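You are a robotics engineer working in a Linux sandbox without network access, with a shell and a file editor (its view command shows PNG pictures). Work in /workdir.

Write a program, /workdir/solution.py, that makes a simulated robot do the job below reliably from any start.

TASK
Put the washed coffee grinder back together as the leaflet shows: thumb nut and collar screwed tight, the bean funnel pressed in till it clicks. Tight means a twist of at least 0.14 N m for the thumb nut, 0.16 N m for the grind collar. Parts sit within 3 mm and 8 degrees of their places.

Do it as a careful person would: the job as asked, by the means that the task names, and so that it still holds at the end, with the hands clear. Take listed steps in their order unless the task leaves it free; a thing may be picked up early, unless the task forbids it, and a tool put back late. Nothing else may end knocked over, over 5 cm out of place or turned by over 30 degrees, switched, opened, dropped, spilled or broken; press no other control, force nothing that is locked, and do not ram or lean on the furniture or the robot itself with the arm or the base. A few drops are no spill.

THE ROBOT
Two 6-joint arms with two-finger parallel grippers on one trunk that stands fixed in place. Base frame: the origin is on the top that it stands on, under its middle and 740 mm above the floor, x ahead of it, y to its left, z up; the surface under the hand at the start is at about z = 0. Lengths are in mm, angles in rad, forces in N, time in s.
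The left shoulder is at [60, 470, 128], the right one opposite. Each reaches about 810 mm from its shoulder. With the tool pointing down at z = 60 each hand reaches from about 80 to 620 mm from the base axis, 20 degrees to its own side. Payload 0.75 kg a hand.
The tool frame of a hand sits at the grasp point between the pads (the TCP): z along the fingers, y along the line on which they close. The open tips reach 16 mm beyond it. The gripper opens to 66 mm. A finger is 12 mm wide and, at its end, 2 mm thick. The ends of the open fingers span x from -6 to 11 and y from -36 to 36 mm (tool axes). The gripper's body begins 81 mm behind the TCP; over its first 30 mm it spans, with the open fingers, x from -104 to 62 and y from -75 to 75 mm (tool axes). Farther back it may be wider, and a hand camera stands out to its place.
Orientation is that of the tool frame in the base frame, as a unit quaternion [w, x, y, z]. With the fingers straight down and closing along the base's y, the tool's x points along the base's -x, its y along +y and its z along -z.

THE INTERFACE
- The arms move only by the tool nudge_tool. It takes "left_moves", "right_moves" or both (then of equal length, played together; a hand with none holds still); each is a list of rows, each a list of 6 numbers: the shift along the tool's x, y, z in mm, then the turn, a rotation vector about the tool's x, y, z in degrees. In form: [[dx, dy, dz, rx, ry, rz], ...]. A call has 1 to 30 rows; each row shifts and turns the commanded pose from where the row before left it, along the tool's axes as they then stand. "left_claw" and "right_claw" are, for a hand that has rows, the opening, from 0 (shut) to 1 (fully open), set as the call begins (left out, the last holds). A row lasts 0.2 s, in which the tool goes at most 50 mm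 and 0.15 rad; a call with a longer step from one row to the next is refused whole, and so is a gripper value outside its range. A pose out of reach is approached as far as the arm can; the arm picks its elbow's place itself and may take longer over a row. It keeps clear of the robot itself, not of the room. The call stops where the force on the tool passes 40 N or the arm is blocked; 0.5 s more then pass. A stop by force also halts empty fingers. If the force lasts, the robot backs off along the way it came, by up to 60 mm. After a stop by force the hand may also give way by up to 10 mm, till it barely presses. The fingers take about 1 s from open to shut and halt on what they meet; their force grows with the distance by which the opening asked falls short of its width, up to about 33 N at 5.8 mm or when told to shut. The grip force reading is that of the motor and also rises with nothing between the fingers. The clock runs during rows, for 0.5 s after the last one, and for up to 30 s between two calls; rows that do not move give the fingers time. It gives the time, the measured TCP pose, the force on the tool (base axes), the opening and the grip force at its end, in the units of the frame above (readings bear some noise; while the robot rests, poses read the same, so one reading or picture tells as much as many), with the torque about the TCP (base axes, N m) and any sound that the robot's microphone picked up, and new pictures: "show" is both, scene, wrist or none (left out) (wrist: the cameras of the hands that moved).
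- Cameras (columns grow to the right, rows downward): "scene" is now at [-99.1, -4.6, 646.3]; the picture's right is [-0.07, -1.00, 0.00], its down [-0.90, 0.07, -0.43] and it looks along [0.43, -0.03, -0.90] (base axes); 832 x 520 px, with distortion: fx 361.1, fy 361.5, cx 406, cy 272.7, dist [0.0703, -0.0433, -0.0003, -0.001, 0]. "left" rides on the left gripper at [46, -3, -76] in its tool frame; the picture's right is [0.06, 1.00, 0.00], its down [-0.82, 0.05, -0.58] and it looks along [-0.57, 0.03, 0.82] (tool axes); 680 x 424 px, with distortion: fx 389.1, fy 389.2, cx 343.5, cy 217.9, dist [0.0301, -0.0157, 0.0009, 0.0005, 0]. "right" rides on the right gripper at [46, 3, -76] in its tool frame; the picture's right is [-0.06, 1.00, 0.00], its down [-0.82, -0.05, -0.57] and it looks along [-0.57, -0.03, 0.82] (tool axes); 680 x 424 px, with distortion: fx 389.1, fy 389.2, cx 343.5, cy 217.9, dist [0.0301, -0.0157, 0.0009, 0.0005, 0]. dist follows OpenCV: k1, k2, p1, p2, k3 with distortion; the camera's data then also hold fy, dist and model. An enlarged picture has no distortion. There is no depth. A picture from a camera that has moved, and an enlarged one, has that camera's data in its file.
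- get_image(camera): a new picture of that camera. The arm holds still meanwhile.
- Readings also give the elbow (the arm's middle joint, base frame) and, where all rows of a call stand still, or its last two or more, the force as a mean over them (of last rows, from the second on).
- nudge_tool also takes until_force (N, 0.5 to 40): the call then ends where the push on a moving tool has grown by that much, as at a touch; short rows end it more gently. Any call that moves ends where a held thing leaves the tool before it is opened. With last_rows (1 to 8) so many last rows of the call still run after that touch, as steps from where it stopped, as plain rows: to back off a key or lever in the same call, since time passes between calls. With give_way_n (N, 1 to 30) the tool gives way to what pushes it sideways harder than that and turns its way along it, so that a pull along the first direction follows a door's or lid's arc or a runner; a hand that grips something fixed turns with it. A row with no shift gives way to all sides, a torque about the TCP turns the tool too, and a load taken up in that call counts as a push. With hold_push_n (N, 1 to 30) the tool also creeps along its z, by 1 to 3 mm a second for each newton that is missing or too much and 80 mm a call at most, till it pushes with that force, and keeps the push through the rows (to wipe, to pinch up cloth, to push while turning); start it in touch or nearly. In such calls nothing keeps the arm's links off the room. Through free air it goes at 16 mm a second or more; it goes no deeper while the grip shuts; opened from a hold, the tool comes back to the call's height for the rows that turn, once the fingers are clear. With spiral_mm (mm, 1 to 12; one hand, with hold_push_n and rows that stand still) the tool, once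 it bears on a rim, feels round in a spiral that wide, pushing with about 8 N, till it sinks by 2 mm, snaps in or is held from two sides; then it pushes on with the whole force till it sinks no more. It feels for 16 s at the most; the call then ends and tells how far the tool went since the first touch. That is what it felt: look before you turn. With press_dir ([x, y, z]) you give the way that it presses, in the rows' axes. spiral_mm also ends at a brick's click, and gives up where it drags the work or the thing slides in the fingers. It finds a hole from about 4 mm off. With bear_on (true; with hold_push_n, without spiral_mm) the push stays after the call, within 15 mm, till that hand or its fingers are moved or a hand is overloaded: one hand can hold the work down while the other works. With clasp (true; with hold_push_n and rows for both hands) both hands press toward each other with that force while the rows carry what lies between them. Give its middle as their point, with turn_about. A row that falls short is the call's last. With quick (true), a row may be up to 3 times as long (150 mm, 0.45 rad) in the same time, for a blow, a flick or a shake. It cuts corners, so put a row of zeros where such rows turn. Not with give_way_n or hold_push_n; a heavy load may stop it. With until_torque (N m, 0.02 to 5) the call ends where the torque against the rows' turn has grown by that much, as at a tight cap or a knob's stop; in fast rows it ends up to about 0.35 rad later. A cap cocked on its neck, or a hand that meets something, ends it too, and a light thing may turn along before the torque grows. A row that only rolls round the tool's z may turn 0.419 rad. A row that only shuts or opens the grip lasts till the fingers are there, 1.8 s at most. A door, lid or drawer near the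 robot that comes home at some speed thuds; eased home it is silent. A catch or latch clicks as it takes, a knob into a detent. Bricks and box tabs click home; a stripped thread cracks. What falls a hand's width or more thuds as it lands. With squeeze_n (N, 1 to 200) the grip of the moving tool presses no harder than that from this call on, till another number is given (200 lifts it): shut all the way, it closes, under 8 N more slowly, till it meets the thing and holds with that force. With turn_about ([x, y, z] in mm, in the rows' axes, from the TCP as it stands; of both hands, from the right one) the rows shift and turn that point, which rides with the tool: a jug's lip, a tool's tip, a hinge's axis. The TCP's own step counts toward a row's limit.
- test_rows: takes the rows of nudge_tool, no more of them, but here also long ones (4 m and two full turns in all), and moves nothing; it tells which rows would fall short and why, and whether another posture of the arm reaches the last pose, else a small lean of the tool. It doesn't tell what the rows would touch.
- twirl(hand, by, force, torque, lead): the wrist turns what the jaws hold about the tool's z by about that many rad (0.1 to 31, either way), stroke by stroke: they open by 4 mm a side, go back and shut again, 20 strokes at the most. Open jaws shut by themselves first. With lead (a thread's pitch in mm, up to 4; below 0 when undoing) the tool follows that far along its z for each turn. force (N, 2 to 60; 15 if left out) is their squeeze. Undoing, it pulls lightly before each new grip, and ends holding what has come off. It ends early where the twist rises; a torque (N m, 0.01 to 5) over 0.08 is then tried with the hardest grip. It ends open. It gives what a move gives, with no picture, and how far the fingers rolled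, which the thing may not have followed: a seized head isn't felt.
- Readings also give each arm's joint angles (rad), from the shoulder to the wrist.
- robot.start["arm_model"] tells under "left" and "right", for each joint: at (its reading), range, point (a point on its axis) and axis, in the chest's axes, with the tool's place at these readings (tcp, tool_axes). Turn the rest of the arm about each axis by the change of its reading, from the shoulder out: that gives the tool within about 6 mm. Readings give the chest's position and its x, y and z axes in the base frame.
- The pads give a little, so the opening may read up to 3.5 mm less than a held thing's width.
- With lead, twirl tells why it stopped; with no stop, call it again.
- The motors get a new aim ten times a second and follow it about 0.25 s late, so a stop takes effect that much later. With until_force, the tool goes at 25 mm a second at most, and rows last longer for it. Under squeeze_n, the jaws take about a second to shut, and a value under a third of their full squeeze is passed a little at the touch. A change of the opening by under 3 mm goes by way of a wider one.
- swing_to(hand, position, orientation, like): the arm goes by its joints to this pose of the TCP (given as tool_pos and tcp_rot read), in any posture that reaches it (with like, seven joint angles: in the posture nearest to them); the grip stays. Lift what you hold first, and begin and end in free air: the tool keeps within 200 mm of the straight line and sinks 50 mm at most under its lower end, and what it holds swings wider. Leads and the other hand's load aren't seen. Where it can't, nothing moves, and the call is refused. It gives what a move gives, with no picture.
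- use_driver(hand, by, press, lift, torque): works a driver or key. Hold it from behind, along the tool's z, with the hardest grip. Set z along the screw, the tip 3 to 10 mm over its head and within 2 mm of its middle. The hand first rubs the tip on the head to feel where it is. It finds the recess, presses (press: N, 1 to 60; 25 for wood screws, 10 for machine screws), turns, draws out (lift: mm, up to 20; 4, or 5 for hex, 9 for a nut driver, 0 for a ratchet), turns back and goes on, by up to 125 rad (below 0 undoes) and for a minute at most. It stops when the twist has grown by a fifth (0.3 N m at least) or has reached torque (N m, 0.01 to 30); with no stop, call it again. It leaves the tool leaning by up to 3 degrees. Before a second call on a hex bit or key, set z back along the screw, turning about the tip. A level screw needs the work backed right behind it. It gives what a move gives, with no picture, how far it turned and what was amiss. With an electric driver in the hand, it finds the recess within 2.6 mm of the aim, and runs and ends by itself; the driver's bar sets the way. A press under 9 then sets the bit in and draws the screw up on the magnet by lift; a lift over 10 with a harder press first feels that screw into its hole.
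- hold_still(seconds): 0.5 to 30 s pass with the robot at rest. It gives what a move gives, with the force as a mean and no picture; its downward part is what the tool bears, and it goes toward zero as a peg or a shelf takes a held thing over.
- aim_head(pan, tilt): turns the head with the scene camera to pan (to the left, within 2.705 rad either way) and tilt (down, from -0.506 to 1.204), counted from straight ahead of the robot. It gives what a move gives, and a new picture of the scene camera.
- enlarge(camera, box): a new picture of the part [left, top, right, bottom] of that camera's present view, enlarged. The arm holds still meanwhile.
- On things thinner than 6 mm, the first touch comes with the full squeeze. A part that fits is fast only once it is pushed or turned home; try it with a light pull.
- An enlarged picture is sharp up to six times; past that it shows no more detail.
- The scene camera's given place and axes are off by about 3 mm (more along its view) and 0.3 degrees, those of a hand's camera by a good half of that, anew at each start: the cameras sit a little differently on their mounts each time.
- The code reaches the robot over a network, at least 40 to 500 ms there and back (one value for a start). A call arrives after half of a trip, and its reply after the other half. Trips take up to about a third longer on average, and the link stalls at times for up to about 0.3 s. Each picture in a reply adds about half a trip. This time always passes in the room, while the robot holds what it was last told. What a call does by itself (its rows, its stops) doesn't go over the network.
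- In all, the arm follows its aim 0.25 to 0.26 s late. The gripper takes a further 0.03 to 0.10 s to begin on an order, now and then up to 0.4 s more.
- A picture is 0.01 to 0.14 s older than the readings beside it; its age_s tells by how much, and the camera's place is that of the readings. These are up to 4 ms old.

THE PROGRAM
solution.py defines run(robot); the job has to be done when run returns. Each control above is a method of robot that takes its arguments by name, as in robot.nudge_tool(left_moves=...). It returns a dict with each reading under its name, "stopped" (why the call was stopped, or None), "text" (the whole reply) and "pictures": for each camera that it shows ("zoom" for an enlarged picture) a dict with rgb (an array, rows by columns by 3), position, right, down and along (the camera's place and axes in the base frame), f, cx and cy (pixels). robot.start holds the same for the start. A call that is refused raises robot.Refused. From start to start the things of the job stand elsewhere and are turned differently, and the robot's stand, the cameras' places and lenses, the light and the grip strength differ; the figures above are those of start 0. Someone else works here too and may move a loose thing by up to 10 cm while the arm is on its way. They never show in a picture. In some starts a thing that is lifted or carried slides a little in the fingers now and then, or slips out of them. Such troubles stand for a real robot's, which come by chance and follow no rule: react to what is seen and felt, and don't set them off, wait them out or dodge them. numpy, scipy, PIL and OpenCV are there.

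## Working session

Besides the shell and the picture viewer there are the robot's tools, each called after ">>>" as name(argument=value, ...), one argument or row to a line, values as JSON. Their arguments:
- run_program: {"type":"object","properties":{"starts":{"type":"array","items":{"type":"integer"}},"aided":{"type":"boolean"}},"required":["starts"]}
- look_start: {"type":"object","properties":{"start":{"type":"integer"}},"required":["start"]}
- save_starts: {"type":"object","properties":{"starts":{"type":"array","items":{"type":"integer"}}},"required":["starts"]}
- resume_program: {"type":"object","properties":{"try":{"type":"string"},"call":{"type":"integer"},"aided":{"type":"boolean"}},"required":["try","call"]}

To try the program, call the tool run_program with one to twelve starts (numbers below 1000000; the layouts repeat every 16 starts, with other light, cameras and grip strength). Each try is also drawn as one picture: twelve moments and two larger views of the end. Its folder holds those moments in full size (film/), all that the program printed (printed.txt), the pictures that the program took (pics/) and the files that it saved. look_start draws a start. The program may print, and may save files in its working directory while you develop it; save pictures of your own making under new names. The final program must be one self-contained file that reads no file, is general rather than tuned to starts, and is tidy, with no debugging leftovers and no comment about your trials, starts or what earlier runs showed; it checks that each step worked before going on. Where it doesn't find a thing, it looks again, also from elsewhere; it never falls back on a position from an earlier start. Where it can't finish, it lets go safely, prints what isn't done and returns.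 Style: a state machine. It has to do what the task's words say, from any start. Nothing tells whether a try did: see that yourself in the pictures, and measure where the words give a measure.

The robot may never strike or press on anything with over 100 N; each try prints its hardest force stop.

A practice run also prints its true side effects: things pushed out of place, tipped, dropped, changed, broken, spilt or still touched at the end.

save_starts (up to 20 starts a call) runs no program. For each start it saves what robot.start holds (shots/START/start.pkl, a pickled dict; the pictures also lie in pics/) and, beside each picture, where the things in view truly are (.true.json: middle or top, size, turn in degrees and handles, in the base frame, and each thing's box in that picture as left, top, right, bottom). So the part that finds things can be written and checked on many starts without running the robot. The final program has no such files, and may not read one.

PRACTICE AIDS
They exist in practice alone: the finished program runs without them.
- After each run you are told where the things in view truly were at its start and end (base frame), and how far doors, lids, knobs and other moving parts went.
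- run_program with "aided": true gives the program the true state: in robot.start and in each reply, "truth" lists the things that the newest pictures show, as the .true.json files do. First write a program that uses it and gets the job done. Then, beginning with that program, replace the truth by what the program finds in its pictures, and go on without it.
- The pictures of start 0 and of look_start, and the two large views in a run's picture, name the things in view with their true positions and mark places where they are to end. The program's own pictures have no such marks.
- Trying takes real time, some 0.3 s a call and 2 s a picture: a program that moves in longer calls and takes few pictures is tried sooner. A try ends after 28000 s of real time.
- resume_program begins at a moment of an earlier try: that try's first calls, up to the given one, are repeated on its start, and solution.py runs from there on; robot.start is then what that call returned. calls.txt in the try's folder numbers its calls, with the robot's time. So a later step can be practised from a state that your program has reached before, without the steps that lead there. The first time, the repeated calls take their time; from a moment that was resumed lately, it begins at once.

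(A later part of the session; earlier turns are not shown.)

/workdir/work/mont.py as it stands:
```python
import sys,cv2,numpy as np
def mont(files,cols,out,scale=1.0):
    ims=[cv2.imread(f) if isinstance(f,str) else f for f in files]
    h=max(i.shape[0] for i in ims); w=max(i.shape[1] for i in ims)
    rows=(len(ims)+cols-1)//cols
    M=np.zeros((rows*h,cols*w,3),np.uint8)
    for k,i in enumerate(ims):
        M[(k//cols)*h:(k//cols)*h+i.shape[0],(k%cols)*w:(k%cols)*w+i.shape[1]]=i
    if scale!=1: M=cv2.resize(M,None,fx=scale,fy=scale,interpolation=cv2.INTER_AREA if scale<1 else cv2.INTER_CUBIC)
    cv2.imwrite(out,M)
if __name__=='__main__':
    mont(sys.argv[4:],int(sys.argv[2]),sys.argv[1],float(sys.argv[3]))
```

View /workdir/runs/002_start0/film.png

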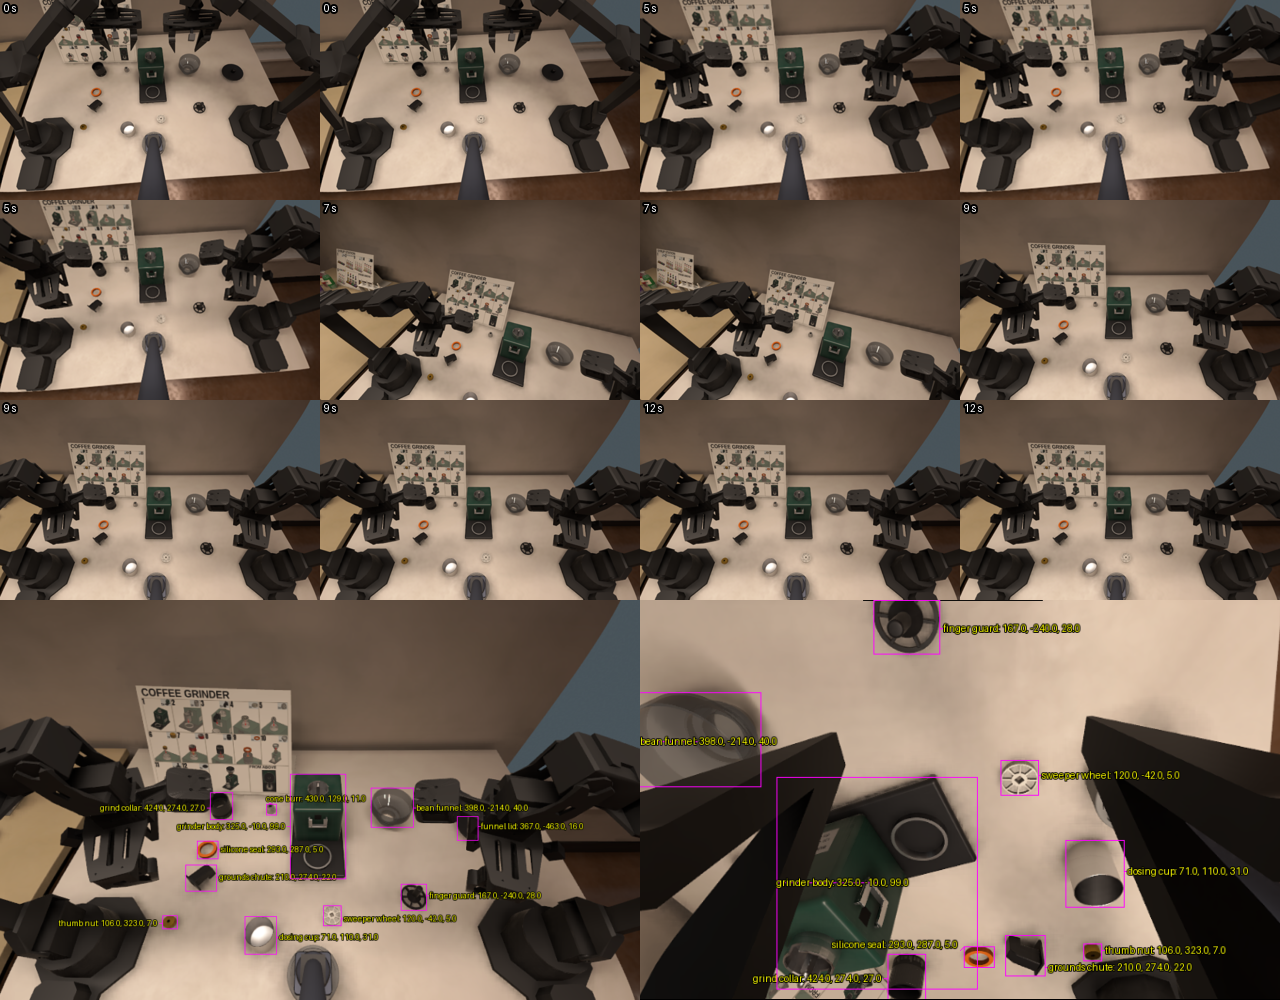

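```bash
cd /workdir; P=runs/002_start0/pics; python3 work/mont.py work/m1.png 2 1.1 $P/006_zoom.png $P/008_zoom.png $P/007_zoom.png $P/009_zoom.png; python3 work/mont.py work/m2.png 4 0.6 $P/01[1-9]_zoom.png $P/02*_zoom.png
```

```text
(no output)
```

View /workdir/work/m1.png

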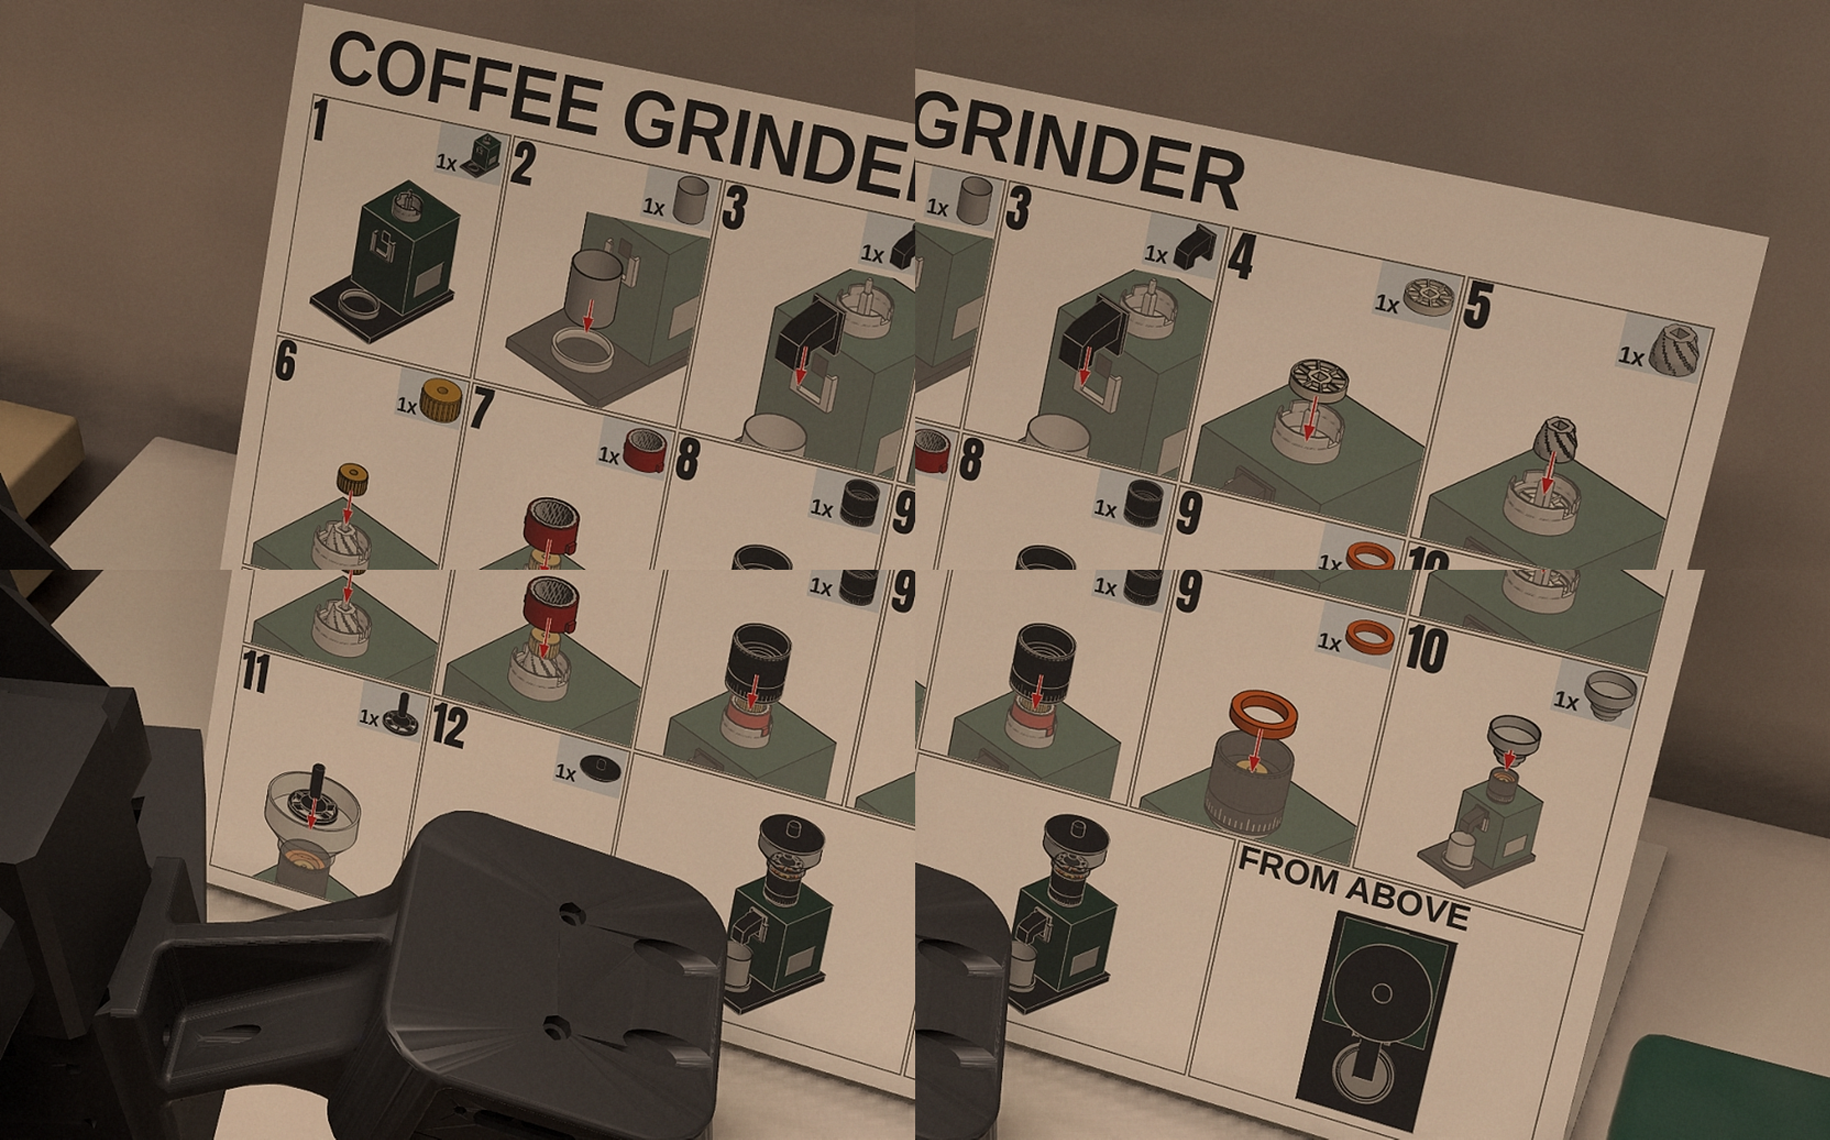

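View /workdir/work/m2.png

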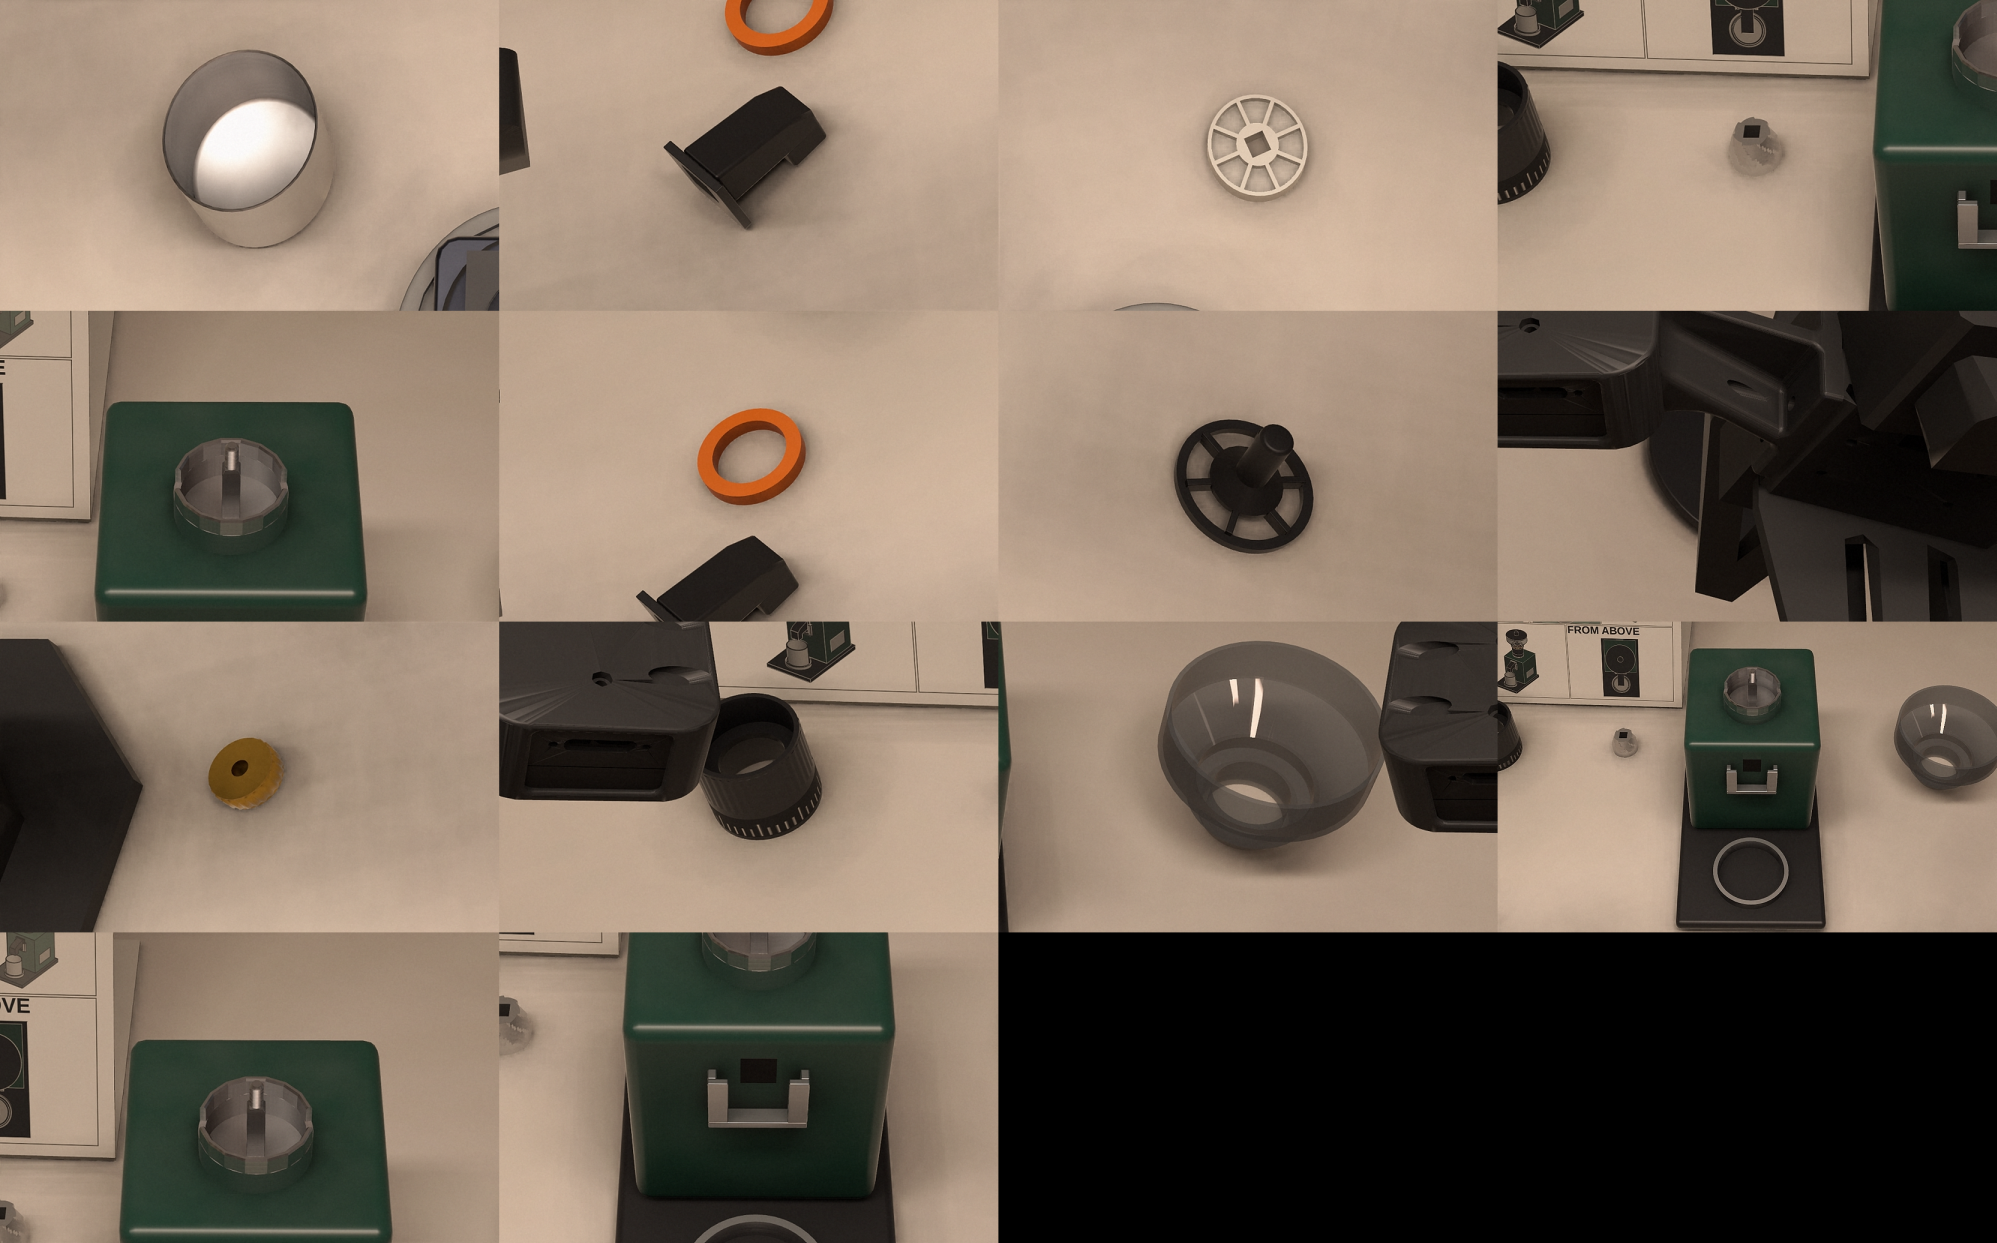

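```bash
cd /workdir
cat > work/base.py <<'E'
import numpy as np, cv2, pickle
from scipy.spatial.transform import Rotation as Rot
np.set_printoptions(precision=2,suppress=True,linewidth=200)
def q2R(q): return Rot.from_quat([q[1],q[2],q[3],q[0]]).as_matrix()
def Rz(a): return Rot.from_euler('z',a).as_matrix()
def Ry(a): return Rot.from_euler('y',a).as_matrix()
def Rx(a): return Rot.from_euler('x',a).as_matrix()
def TT(R,p):
    T=np.eye(4);T[:3,:3]=R;T[:3,3]=p;return T
def down(yaw,lean=0.):
    "tool -x points to azimuth yaw; lean>0: fingers point toward that azimuth"
    return Rz(yaw)@Ry(-lean)@np.diag([-1.,1,-1])
def rows(T0,T1,step=40,ang=0.13):
    p0,R0,p1,R1=T0[:3,3],T0[:3,:3],T1[:3,3],T1[:3,:3]
    rv=Rot.from_matrix(R0.T@R1).as_rotvec()
    n=int(max(1,np.ceil(np.linalg.norm(p1-p0)/step),np.ceil(np.linalg.norm(rv)/ang)))
    out=[];R=R0.copy()
    for i in range(n):
        out.append(list(R.T@(p1-p0)/n)+list(np.degrees(rv/n)))
        R=R@Rot.from_rotvec(rv/n).as_matrix()
    return [[float(x) for x in r] for r in out]
def tcp(r,h): return TT(q2R(r[h+'_tcp_rot']),r[h+'_tool_pos'])
def proj(pic,P):
    d=np.array(P,float)-pic['position']
    return np.array([pic['cx']+pic['f']*(d@pic['right'])/(d@pic['along']),pic['cy']+pic['f']*(d@pic['down'])/(d@pic['along'])])
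SH={'left':np.array([60,470,128.]),'right':np.array([60,-470,128.])}
def az(h,p): return np.arctan2(p[1]-SH[h][1],p[0]-SH[h][0])
class X:
    def __init__(s,robot):
        s.robot=robot;s.r=robot.start;s.cmd={h:tcp(s.r,h) for h in SH};s.log=[]
        s.truth={t['name']:t for t in s.r.get('truth',[])}
    def call(s,name,**k):
        r=getattr(s.robot,name)(**k)
        for t in r.get('truth',[]): s.truth[t['name']]=t
        if 'left_tool_pos' in r: s.r=r
        s.log.append((name,k,{a:b for a,b in r.items() if a not in('pictures','text')},{h:s.cmd[h].copy() for h in SH}))
        return r
    def go(s,h,T,step=40,tail=0,**k):
        rr=rows(s.cmd[h],T,step)+[[0.]*6]*tail
        s.cmd[h]=T.copy()
        while rr:
            kk=dict(k)
            if len(rr)>30: kk.pop('show',None)
            r=s.call('nudge_tool',**{h+'_moves':rr[:30]},**kk);rr=rr[30:]
            if r['stopped']: print('STOP',r['stopped']);break
        return r
    def err(s,h):
        M=tcp(s.r,h);C=s.cmd[h]
        return M[:3,3]-C[:3,3],np.degrees(Rot.from_matrix(M[:3,:3]@C[:3,:3].T).as_rotvec())
    def zoom(s,cam,c,w):
        W,H=(832,520) if cam=='scene' else (680,424)
        h=w*H/W
        c=[np.clip(c[0],w,W-w),np.clip(c[1],h,H-h)]
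        return s.call('enlarge',camera=cam,box=[int(c[0]-w),int(c[1]-h),int(c[0]+w),int(c[1]+h)])
    def save(s): pickle.dump(s.log,open('log.pkl','wb'))
E
cat > work/e1.py <<'E'
def run(robot):
    x=X(robot)
    b=np.array(x.truth['grinder body']['centre'])
    x.go('right',TT(down(0.3),[200,-430,330]))
    print('err',x.err('right'))
    h='left'
    s=b+[45,0,0];s[2]=190
    a=az(h,s)
    def view(P,yaw,lean,dist,w=(150,)):
        R=down(yaw,lean)
        al=R@np.array([-0.57,0.03,0.82])
        cam=np.array(P,float)-al*dist
        p=cam-R@np.array([46,-3,-76.])
        r=x.go(h,TT(R,p),show='wrist',tail=2)
        print(len(x.log),p,'err',x.err(h),r['left_joint angles'],r['left_ft_force'])
        for ww in w: x.zoom(h,(343,218),ww)
    x.go(h,TT(down(a),[s[0]-50,s[1]+50,290]))
    view(s,a,0,150,(110,))
    view(s,a,0.6,190,(110,))
    view(s,0.,0.,150,(110,))
    view(s,0.,-0.5,170,(110,))
    view(s,-1.57,0.6,190,(110,))
    f=b+[-12,0,25]
    x.go(h,TT(down(0),[b[0]-100,b[1],280]))
    view(f,0,0.0,200,(110,))
    view(f,-0.7,0.3,200,(110,))
    view(f,-1.45,0.2,200,(110,))
    x.go(h,TT(down(-1),[b[0]-100,b[1]+200,280]))
    for n in ['grounds chute','cone burr','ring burr','silicone seal','thumb nut','grind collar','sweeper wheel']:
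        c=np.array(x.truth[n]['centre'])
        a=az(h,c)
        x.go(h,TT(down(a),[c[0]-60*np.cos(a),c[1]-60*np.sin(a),160]))
        view(c,a,0.,190,(100,))
        if n in('grounds chute','cone burr','ring burr','grind collar'):
            view(c,a,0.5,230,(100,))
        x.go(h,TT(down(a),[c[0]-60*np.cos(a),c[1]-60*np.sin(a),160]))
    x.save()
E
cat work/base.py work/e1.py > solution.py
```

```text
(no output)
```

>>> run_program(
  starts=[5],
  aided=true,
)

```text
start 5: the program ran to its end; ended at 64 s after 56 calls; force stops 1, the hardest at 50 N; side effects: none; picture: runs/003_start5/film.png
truly, at the start (base frame, mm): dosing cup middle [237.0, -198.0, 31.0], turned 173.0 degrees; grounds chute middle [62.0, 93.0, 22.0], turned -110.0 degrees; sweeper wheel middle [386.0, 349.0, 5.0], turned 84.0 degrees; cone burr middle [231.0, 163.0, 11.0], turned -90.0 degrees; ring burr middle [273.0, 360.0, 12.0], turned -95.0 degrees; silicone seal middle [264.0, 436.0, 5.0], turned -64.0 degrees; finger guard middle [167.0, -294.0, 28.0], turned -40.0 degrees; funnel lid middle [413.0, -288.0, 16.0], turned 124.0 degrees; thumb nut middle [136.0, 358.0, 7.0], turned 17.0 degrees; grind collar middle [289.0, 241.0, 27.0], turned 92.0 degrees; bean funnel middle [358.0, -116.0, 40.0], turned -89.0 degrees; grinder body middle [275.0, 40.0, 99.0], turned -90.0 degrees; leaflet middle [533.0, 333.0, 133.0], turned -89.0 degrees
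truly, at the end (base frame, mm): dosing cup middle [237.0, -198.0, 31.0], turned 173.0 degrees; grounds chute middle [62.0, 93.0, 22.0], turned -110.0 degrees; sweeper wheel middle [386.0, 349.0, 5.0], turned 84.0 degrees; cone burr middle [231.0, 163.0, 11.0], turned -90.0 degrees; ring burr middle [273.0, 360.0, 12.0], turned -95.0 degrees; silicone seal middle [264.0, 436.0, 5.0], turned -64.0 degrees; finger guard middle [167.0, -294.0, 28.0], turned -40.0 degrees; funnel lid middle [413.0, -288.0, 16.0], turned 124.0 degrees; thumb nut middle [136.0, 358.0, 7.0], turned 17.0 degrees; grind collar middle [291.0, 238.0, 27.0], turned 90.0 degrees; bean funnel middle [358.0, -116.0, 40.0], turned -89.0 degrees; leaflet middle [533.0, 333.0, 133.0], turned -89.0 degrees; grinder body middle [275.0, 40.0, 99.0], turned -90.0 degrees
, 1.946, 0.356, 0.773, -1.03] [6.6, -7.5, 2.1]
14 [195.  37. 212.] err (array([  5.7,   1.9, -38.9]), array([ -0.57, -15.06,   0.34])) [1.367, 0.283, 0.0, 1.401, -0.258, 1.401, 1.407] [-0.2, -2.0, 3.2]
16 [191.49  96.31 187.97] err (array([ 11.31,   0.49, -47.17]), array([  0.65, -14.54,   0.55])) [1.421, 0.014, 0.0, 1.941, -0.539, 0.986, 0.96] [1.7, -9.6, -0.5]
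18 [249.88 123.15 196.74] err (array([  4.52,   3.15, -35.04]), array([  0.61, -14.21,   0.26])) [1.138, -0.037, 0.0, 1.876, -0.192, 1.025, -0.257] [-1.1, -0.1, -2.9]
22 [ 58.97 155.28 101.8 ] err (array([ 36.43,  -3.08, -69.5 ]), array([ -0.45, -14.79,   0.19])) [1.62, 0.098, 0.0, 2.182, -0.333, 0.895, 0.271] [-1.1, -2.0, 3.5]
24 [ 57.42 221.64  80.02] err (array([ 40.88, -24.24, -53.32]), array([ -4.91, -13.12,   3.55])) [1.614, -0.222, 0.0, 2.754, -1.471, 0.255, 1.442] [-1.6, -24.4, 11.7]
28 [198.33 216.11  90.8 ] err (array([ 36.27,  -3.31, -28.3 ]), array([ -1.4 , -15.31,   0.4 ])) [1.122, -0.072, 0.0, 2.271, -0.316, 0.829, 0.267] [-4.1, 0.1, 21.6]
STOP stopped in row 4 (left hand): the force on the tool passed its limit at 50 N (the readings are from after the stop); the commanded pose is now the measured one
30 [164.98 273.51  69.02] err (array([ 54.52, -46.31,  -7.52]), array([  1.72, -17.35,  -5.79])) [1.148, -0.323, 0.0, 2.683, -0.995, 0.278, 0.81] [-1.8, 3.6, 1.0]
34 [216.41 386.19  91.8 ] err (array([ 57.29, -55.29,  12.2 ]), array([  1.11, -16.37,  -4.44])) [0.73, -0.387, 0.0, 2.416, -0.248, 0.918, 0.305] [1.8, -0.4, 4.1]
36 [156.89 415.57  70.02] err (array([ 70.21, -49.87,  -2.32]), array([  1.93, -15.75,  -3.98])) [0.96, -0.846, 0.0, 2.965, -0.843, 0.545, 1.002] [3.8, -3.7, 2.6]
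40 [202.1  443.58  84.8 ] err (array([ 67.2 , -56.98,  10.9 ]), array([  1.37, -15.58,  -4.54])) [0.504, -0.501, 0.0, 2.525, -0.182, 0.89, 0.358] [-0.2, -0.2, 4.5]
44 [ 98.78 408.04  86.8 ] err (array([ 65.52, -47.54, -17.4 ]), array([  1.37, -15.83,  -4.51])) [1.152, -0.689, 0.0, 2.73, -0.304, 1.019, 0.246] [-0.4, -0.4, 4.6]
48 [245.13 280.24 106.8 ] err (array([ 45.07, -56.94,  14.  ]), array([  1.61, -15.62,  -4.41])) [0.956, -0.094, 0.0, 2.073, -0.272, 1.033, 0.216] [1.2, -1.7, 4.3]
50 [197.45 326.42  85.02] err (array([ 58.55, -53.32,   2.68]), array([  2.12, -15.45,  -4.25])) [0.965, -0.473, 0.0, 2.69, -0.75, 0.368, 0.677] [3.8, -4.5, 0.2]
54 [326.65 368.15  84.8 ] err (array([ 53.65, -66.55,  43.1 ]), array([  1.5 , -15.69,  -4.57])) [0.572, -0.072, 0.0, 2.021, -0.194, 0.977, 0.227] [-0.1, -0.3, 3.7]
```

```bash
cd /workdir; head -12 runs/003_start5/printed.txt; ls runs/003_start5; python3 - <<'E'
import pickle
L=pickle.load(open('runs/003_start5/log.pkl','rb'))
for i in (8,10): print({k:v for k,v in L[i][2].items() if k!='truth'})
E
P=runs/003_start5/pics; ls $P | grep png | tr '\n' ' '; python3 work/mont.py work/m1.png 3 0.95 $P/004_left.png $P/005_zoom.png $P/007_zoom.png $P/008_left.png $P/009_zoom.png $P/011_zoom.png $P/013_zoom.png $P/016_zoom.png $P/018_zoom.png
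```

```text
err (array([ 3.7, -0.2,  3.3]), array([-0.14, -0.6 ,  0.06]))
3 [298.28  73.03 237.  ] err (array([-0.68, -0.23,  4.1 ]), array([-0.27, -0.24, -0.08])) [1.031, 0.382, 0.0, 0.998, -0.002, 1.754, 0.003] [0.0, -0.2, 3.2]
5 [267.77 121.16 220.68] err (array([ 1.43,  0.04, -3.68]), array([0.74, 0.33, 0.06])) [1.033, -0.194, 0.0, 1.934, -0.009, 0.817, 0.01] [4.9, -7.1, 1.9]
7 [280.5  38.5 237. ] err (array([-0.9,  0.9,  0.7]), array([ 0.46, -0.34, -0.34])) [1.103, 0.487, 0.0, 0.841, -0.009, 1.819, 1.093] [-6.8, 13.1, -6.7]
9 [305.73  37.9  270.04] err (array([-12.73,   2.  , -17.04]), array([  0.06, -14.64,   0.22])) [0.991, 0.757, 0.0, 0.321, 0.251, 2.183, 1.126] [-6.4, 8.8, -4.7]
11 [317.22 136.47 220.68] err (array([ -0.82,   0.43, -17.98]), array([  0.4 , -14.04,   0.21])) [0.798, -0.138, 0.0, 1.946, 0.356, 0.773, -1.03] [6.6, -7.5, 2.1]
14 [195.  37. 212.] err (array([  5.7,   1.9, -38.9]), array([ -0.57, -15.06,   0.34])) [1.367, 0.283, 0.0, 1.401, -0.258, 1.401, 1.407] [-0.2, -2.0, 3.2]
16 [191.49  96.31 187.97] err (array([ 11.31,   0.49, -47.17]), array([  0.65, -14.54,   0.55])) [1.421, 0.014, 0.0, 1.941, -0.539, 0.986, 0.96] [1.7, -9.6, -0.5]
18 [249.88 123.15 196.74] err (array([  4.52,   3.15, -35.04]), array([  0.61, -14.21,   0.26])) [1.138, -0.037, 0.0, 1.876, -0.192, 1.025, -0.257] [-1.1, -0.1, -2.9]
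22 [ 58.97 155.28 101.8 ] err (array([ 36.43,  -3.08, -69.5 ]), array([ -0.45, -14.79,   0.19])) [1.62, 0.098, 0.0, 2.182, -0.333, 0.895, 0.271] [-1.1, -2.0, 3.5]
24 [ 57.42 221.64  80.02] err (array([ 40.88, -24.24, -53.32]), array([ -4.91, -13.12,   3.55])) [1.614, -0.222, 0.0, 2.754, -1.471, 0.255, 1.442] [-1.6, -24.4, 11.7]
28 [198.33 216.11  90.8 ] err (array([ 36.27,  -3.31, -28.3 ]), array([ -1.4 , -15.31,   0.4 ])) [1.122, -0.072, 0.0, 2.271, -0.316, 0.829, 0.267] [-4.1, 0.1, 21.6]
calls.txt
film
film.png
log.pkl
pics
printed.txt
solution.py
{'stopped': None, 'time': 11.2, 'left_tool_pos': [293.0, 39.9, 253.0], 'left_tcp_rot': [-0.122, -0.002, 0.993, 0.0], 'left_ft_force': [-6.4, 8.8, -4.7], 'left_moment': [-0.14, -0.13, 0.07], 'left_finger_gap': 65.9, 'left_gripper_force': 0.2, 'left_joint angles': [0.991, 0.757, 0.0, 0.321, 0.251, 2.183, 1.126], 'left_elbow': [197.0, 261.1, 305.1], 'left hand out of reach, approached as far as the arm can': 'row 3 (row 3: joint 5 at its end (1 is at the shoulder); short by 12.0 mm and 0.122 rad)', 'right_tool_pos': [202.2, -429.7, 332.1], 'right_tcp_rot': [0.002, -0.151, 0.988, -0.003], 'right_ft_force': [3.3, 0.2, 2.3], 'right_moment': [0.08, -0.11, 0.03], 'right_finger_gap': 65.9, 'right_gripper_force': 0.0, 'right_joint angles': [0.283, -0.62, 0.0, 1.761, -0.007, 1.998, -0.024], 'right_elbow': [-61.1, -505.0, 407.2], "left joints allow a turn about the tool's z of": [4.189, -1.92], 'chest position': [0.0, -0.0, 127.9], 'chest axes': [[1.0, 0.0, 0.0], [0.0, 1.0, 0.0], [0.0, 0.0, 1.0]], 'head pan, tilt': [-0.044, 0.991]}
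{'stopped': None, 'time': 15.3, 'left_tool_pos': [316.4, 136.9, 202.7], 'left_tcp_rot': [0.288, 0.695, 0.647, -0.122], 'left_ft_force': [6.6, -7.5, 2.1], 'left_mean force': [6.58, -6.79, 1.68], 'left_moment': [0.2, 0.07, -0.07], 'left_finger_gap': 65.9, 'left_gripper_force': 0.1, 'left_joint angles': [0.798, -0.138, 0.0, 1.946, 0.356, 0.773, -1.03], 'left_elbow': [72.0, 457.1, 433.0], 'right_tool_pos': [201.9, -429.8, 331.9], 'right_tcp_rot': [0.001, -0.151, 0.988, -0.003], 'right_ft_force': [3.0, 0.0, 1.2], 'right_mean force': [2.57, 0.06, 1.61], 'right_moment': [0.07, -0.09, 0.05], 'right_finger_gap': 65.9, 'right_gripper_force': 0.0, 'right_joint angles': [0.283, -0.62, 0.0, 1.761, -0.007, 1.998, -0.024], 'right_elbow': [-61.1, -505.0, 407.2], "left joints allow a turn about the tool's z of": [1.92, -4.014], 'chest position': [0.0, -0.0, 127.9], 'chest axes': [[1.0, 0.0, 0.0], [0.0, 1.0, 0.0], [0.0, 0.0, 1.0]], 'head pan, tilt': [-0.044, 0.991]}
000_left.png 000_right.png 000_scene.png 003_left.png 004_zoom.png 005_left.png 007_zoom.png 008_left.png 009_zoom.png 010_left.png 011_zoom.png 012_left.png 014_zoom.png 016_left.png 017_zoom.png 018_left.png 020_zoom.png 021_left.png 022_zoom.png 026_left.png 027_zoom.png 028_left.png 029_zoom.png 033_left.png 034_zoom.png 035_left.png 036_zoom.png 040_left.png 041_zoom.png 042_left.png 043_zoom.png 047_left.png 048_zoom.png 052_left.png 053_zoom.png 056_left.png 058_zoom.png 059_left.png 060_zoom.png 063_left.png 065_zoom.png [ WARN:0@0.005] global loadsave.cpp:275 findDecoder imread_('runs/003_start5/pics/004_left.png'): can't open/read file: check file path/integrity
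[ WARN:0@0.005] global loadsave.cpp:275 findDecoder imread_('runs/003_start5/pics/005_zoom.png'): can't open/read file: check file path/integrity
[ WARN:0@0.031] global loadsave.cpp:275 findDecoder imread_('runs/003_start5/pics/013_zoom.png'): can't open/read file: check file path/integrity
[ WARN:0@0.031] global loadsave.cpp:275 findDecoder imread_('runs/003_start5/pics/016_zoom.png'): can't open/read file: check file path/integrity
[ WARN:0@0.031] global loadsave.cpp:275 findDecoder imread_('runs/003_start5/pics/018_zoom.png'): can't open/read file: check file path/integrity
Traceback (most recent call last):
  File "/workdir/work/mont.py", line 12, in <module>
    mont(sys.argv[4:],int(sys.argv[2]),sys.argv[1],float(sys.argv[3]))
    ~~~~^^^^^^^^^^^^^^^^^^^^^^^^^^^^^^^^^^^^^^^^^^^^^^^^^^^^^^^^^^^^^^
  File "/workdir/work/mont.py", line 4, in mont
    h=max(i.shape[0] for i in ims); w=max(i.shape[1] for i in ims)
  File "/workdir/work/mont.py", line 4, in <genexpr>
    h=max(i.shape[0] for i in ims); w=max(i.shape[1] for i in ims)
          ^^^^^^^
AttributeError: 'NoneType' object has no attribute 'shape'
```

View /workdir/work/m1.png

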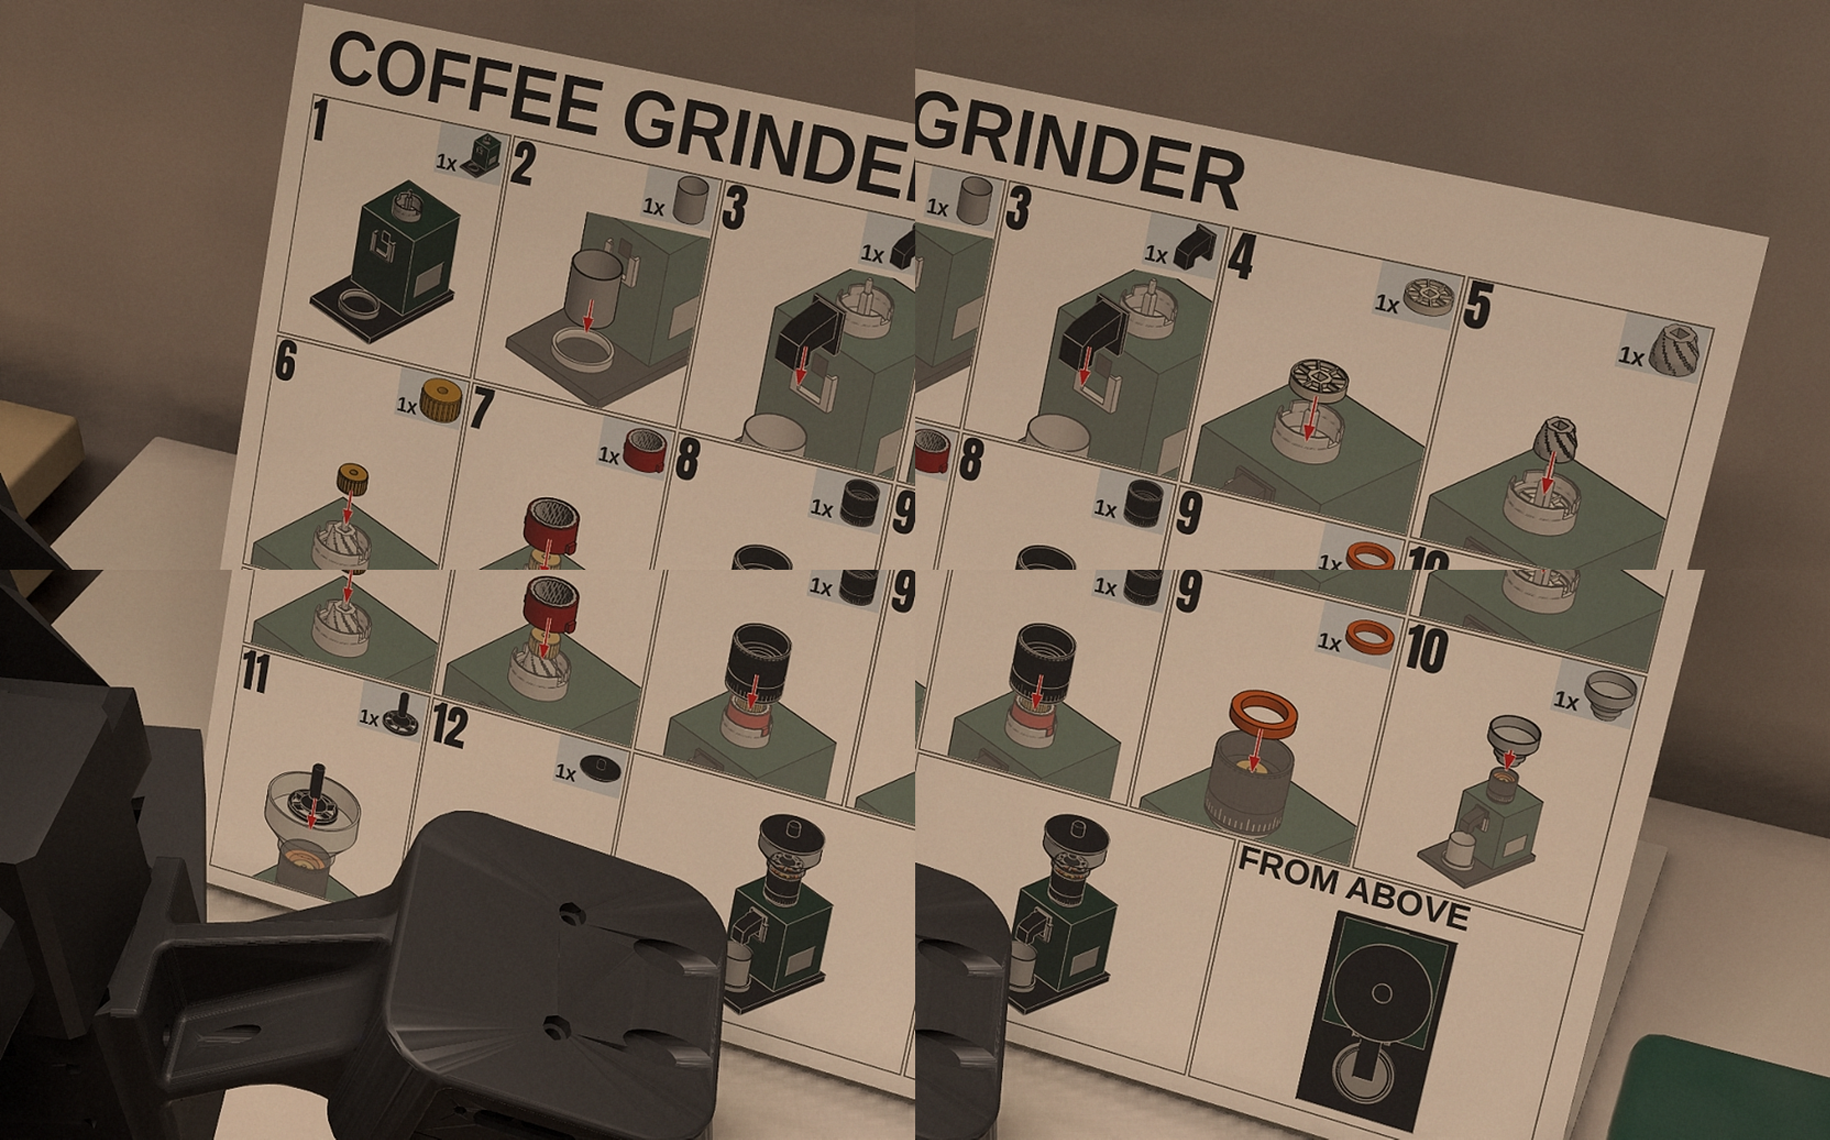

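```bash
cd /workdir; P=runs/003_start5/pics; python3 work/mont.py work/m1.png 3 0.95 $P/003_left.png $P/004_zoom.png $P/007_zoom.png $P/010_left.png $P/011_zoom.png $P/014_zoom.png $P/017_zoom.png $P/020_zoom.png $P/022_zoom.png
```

```text
(no output)
```

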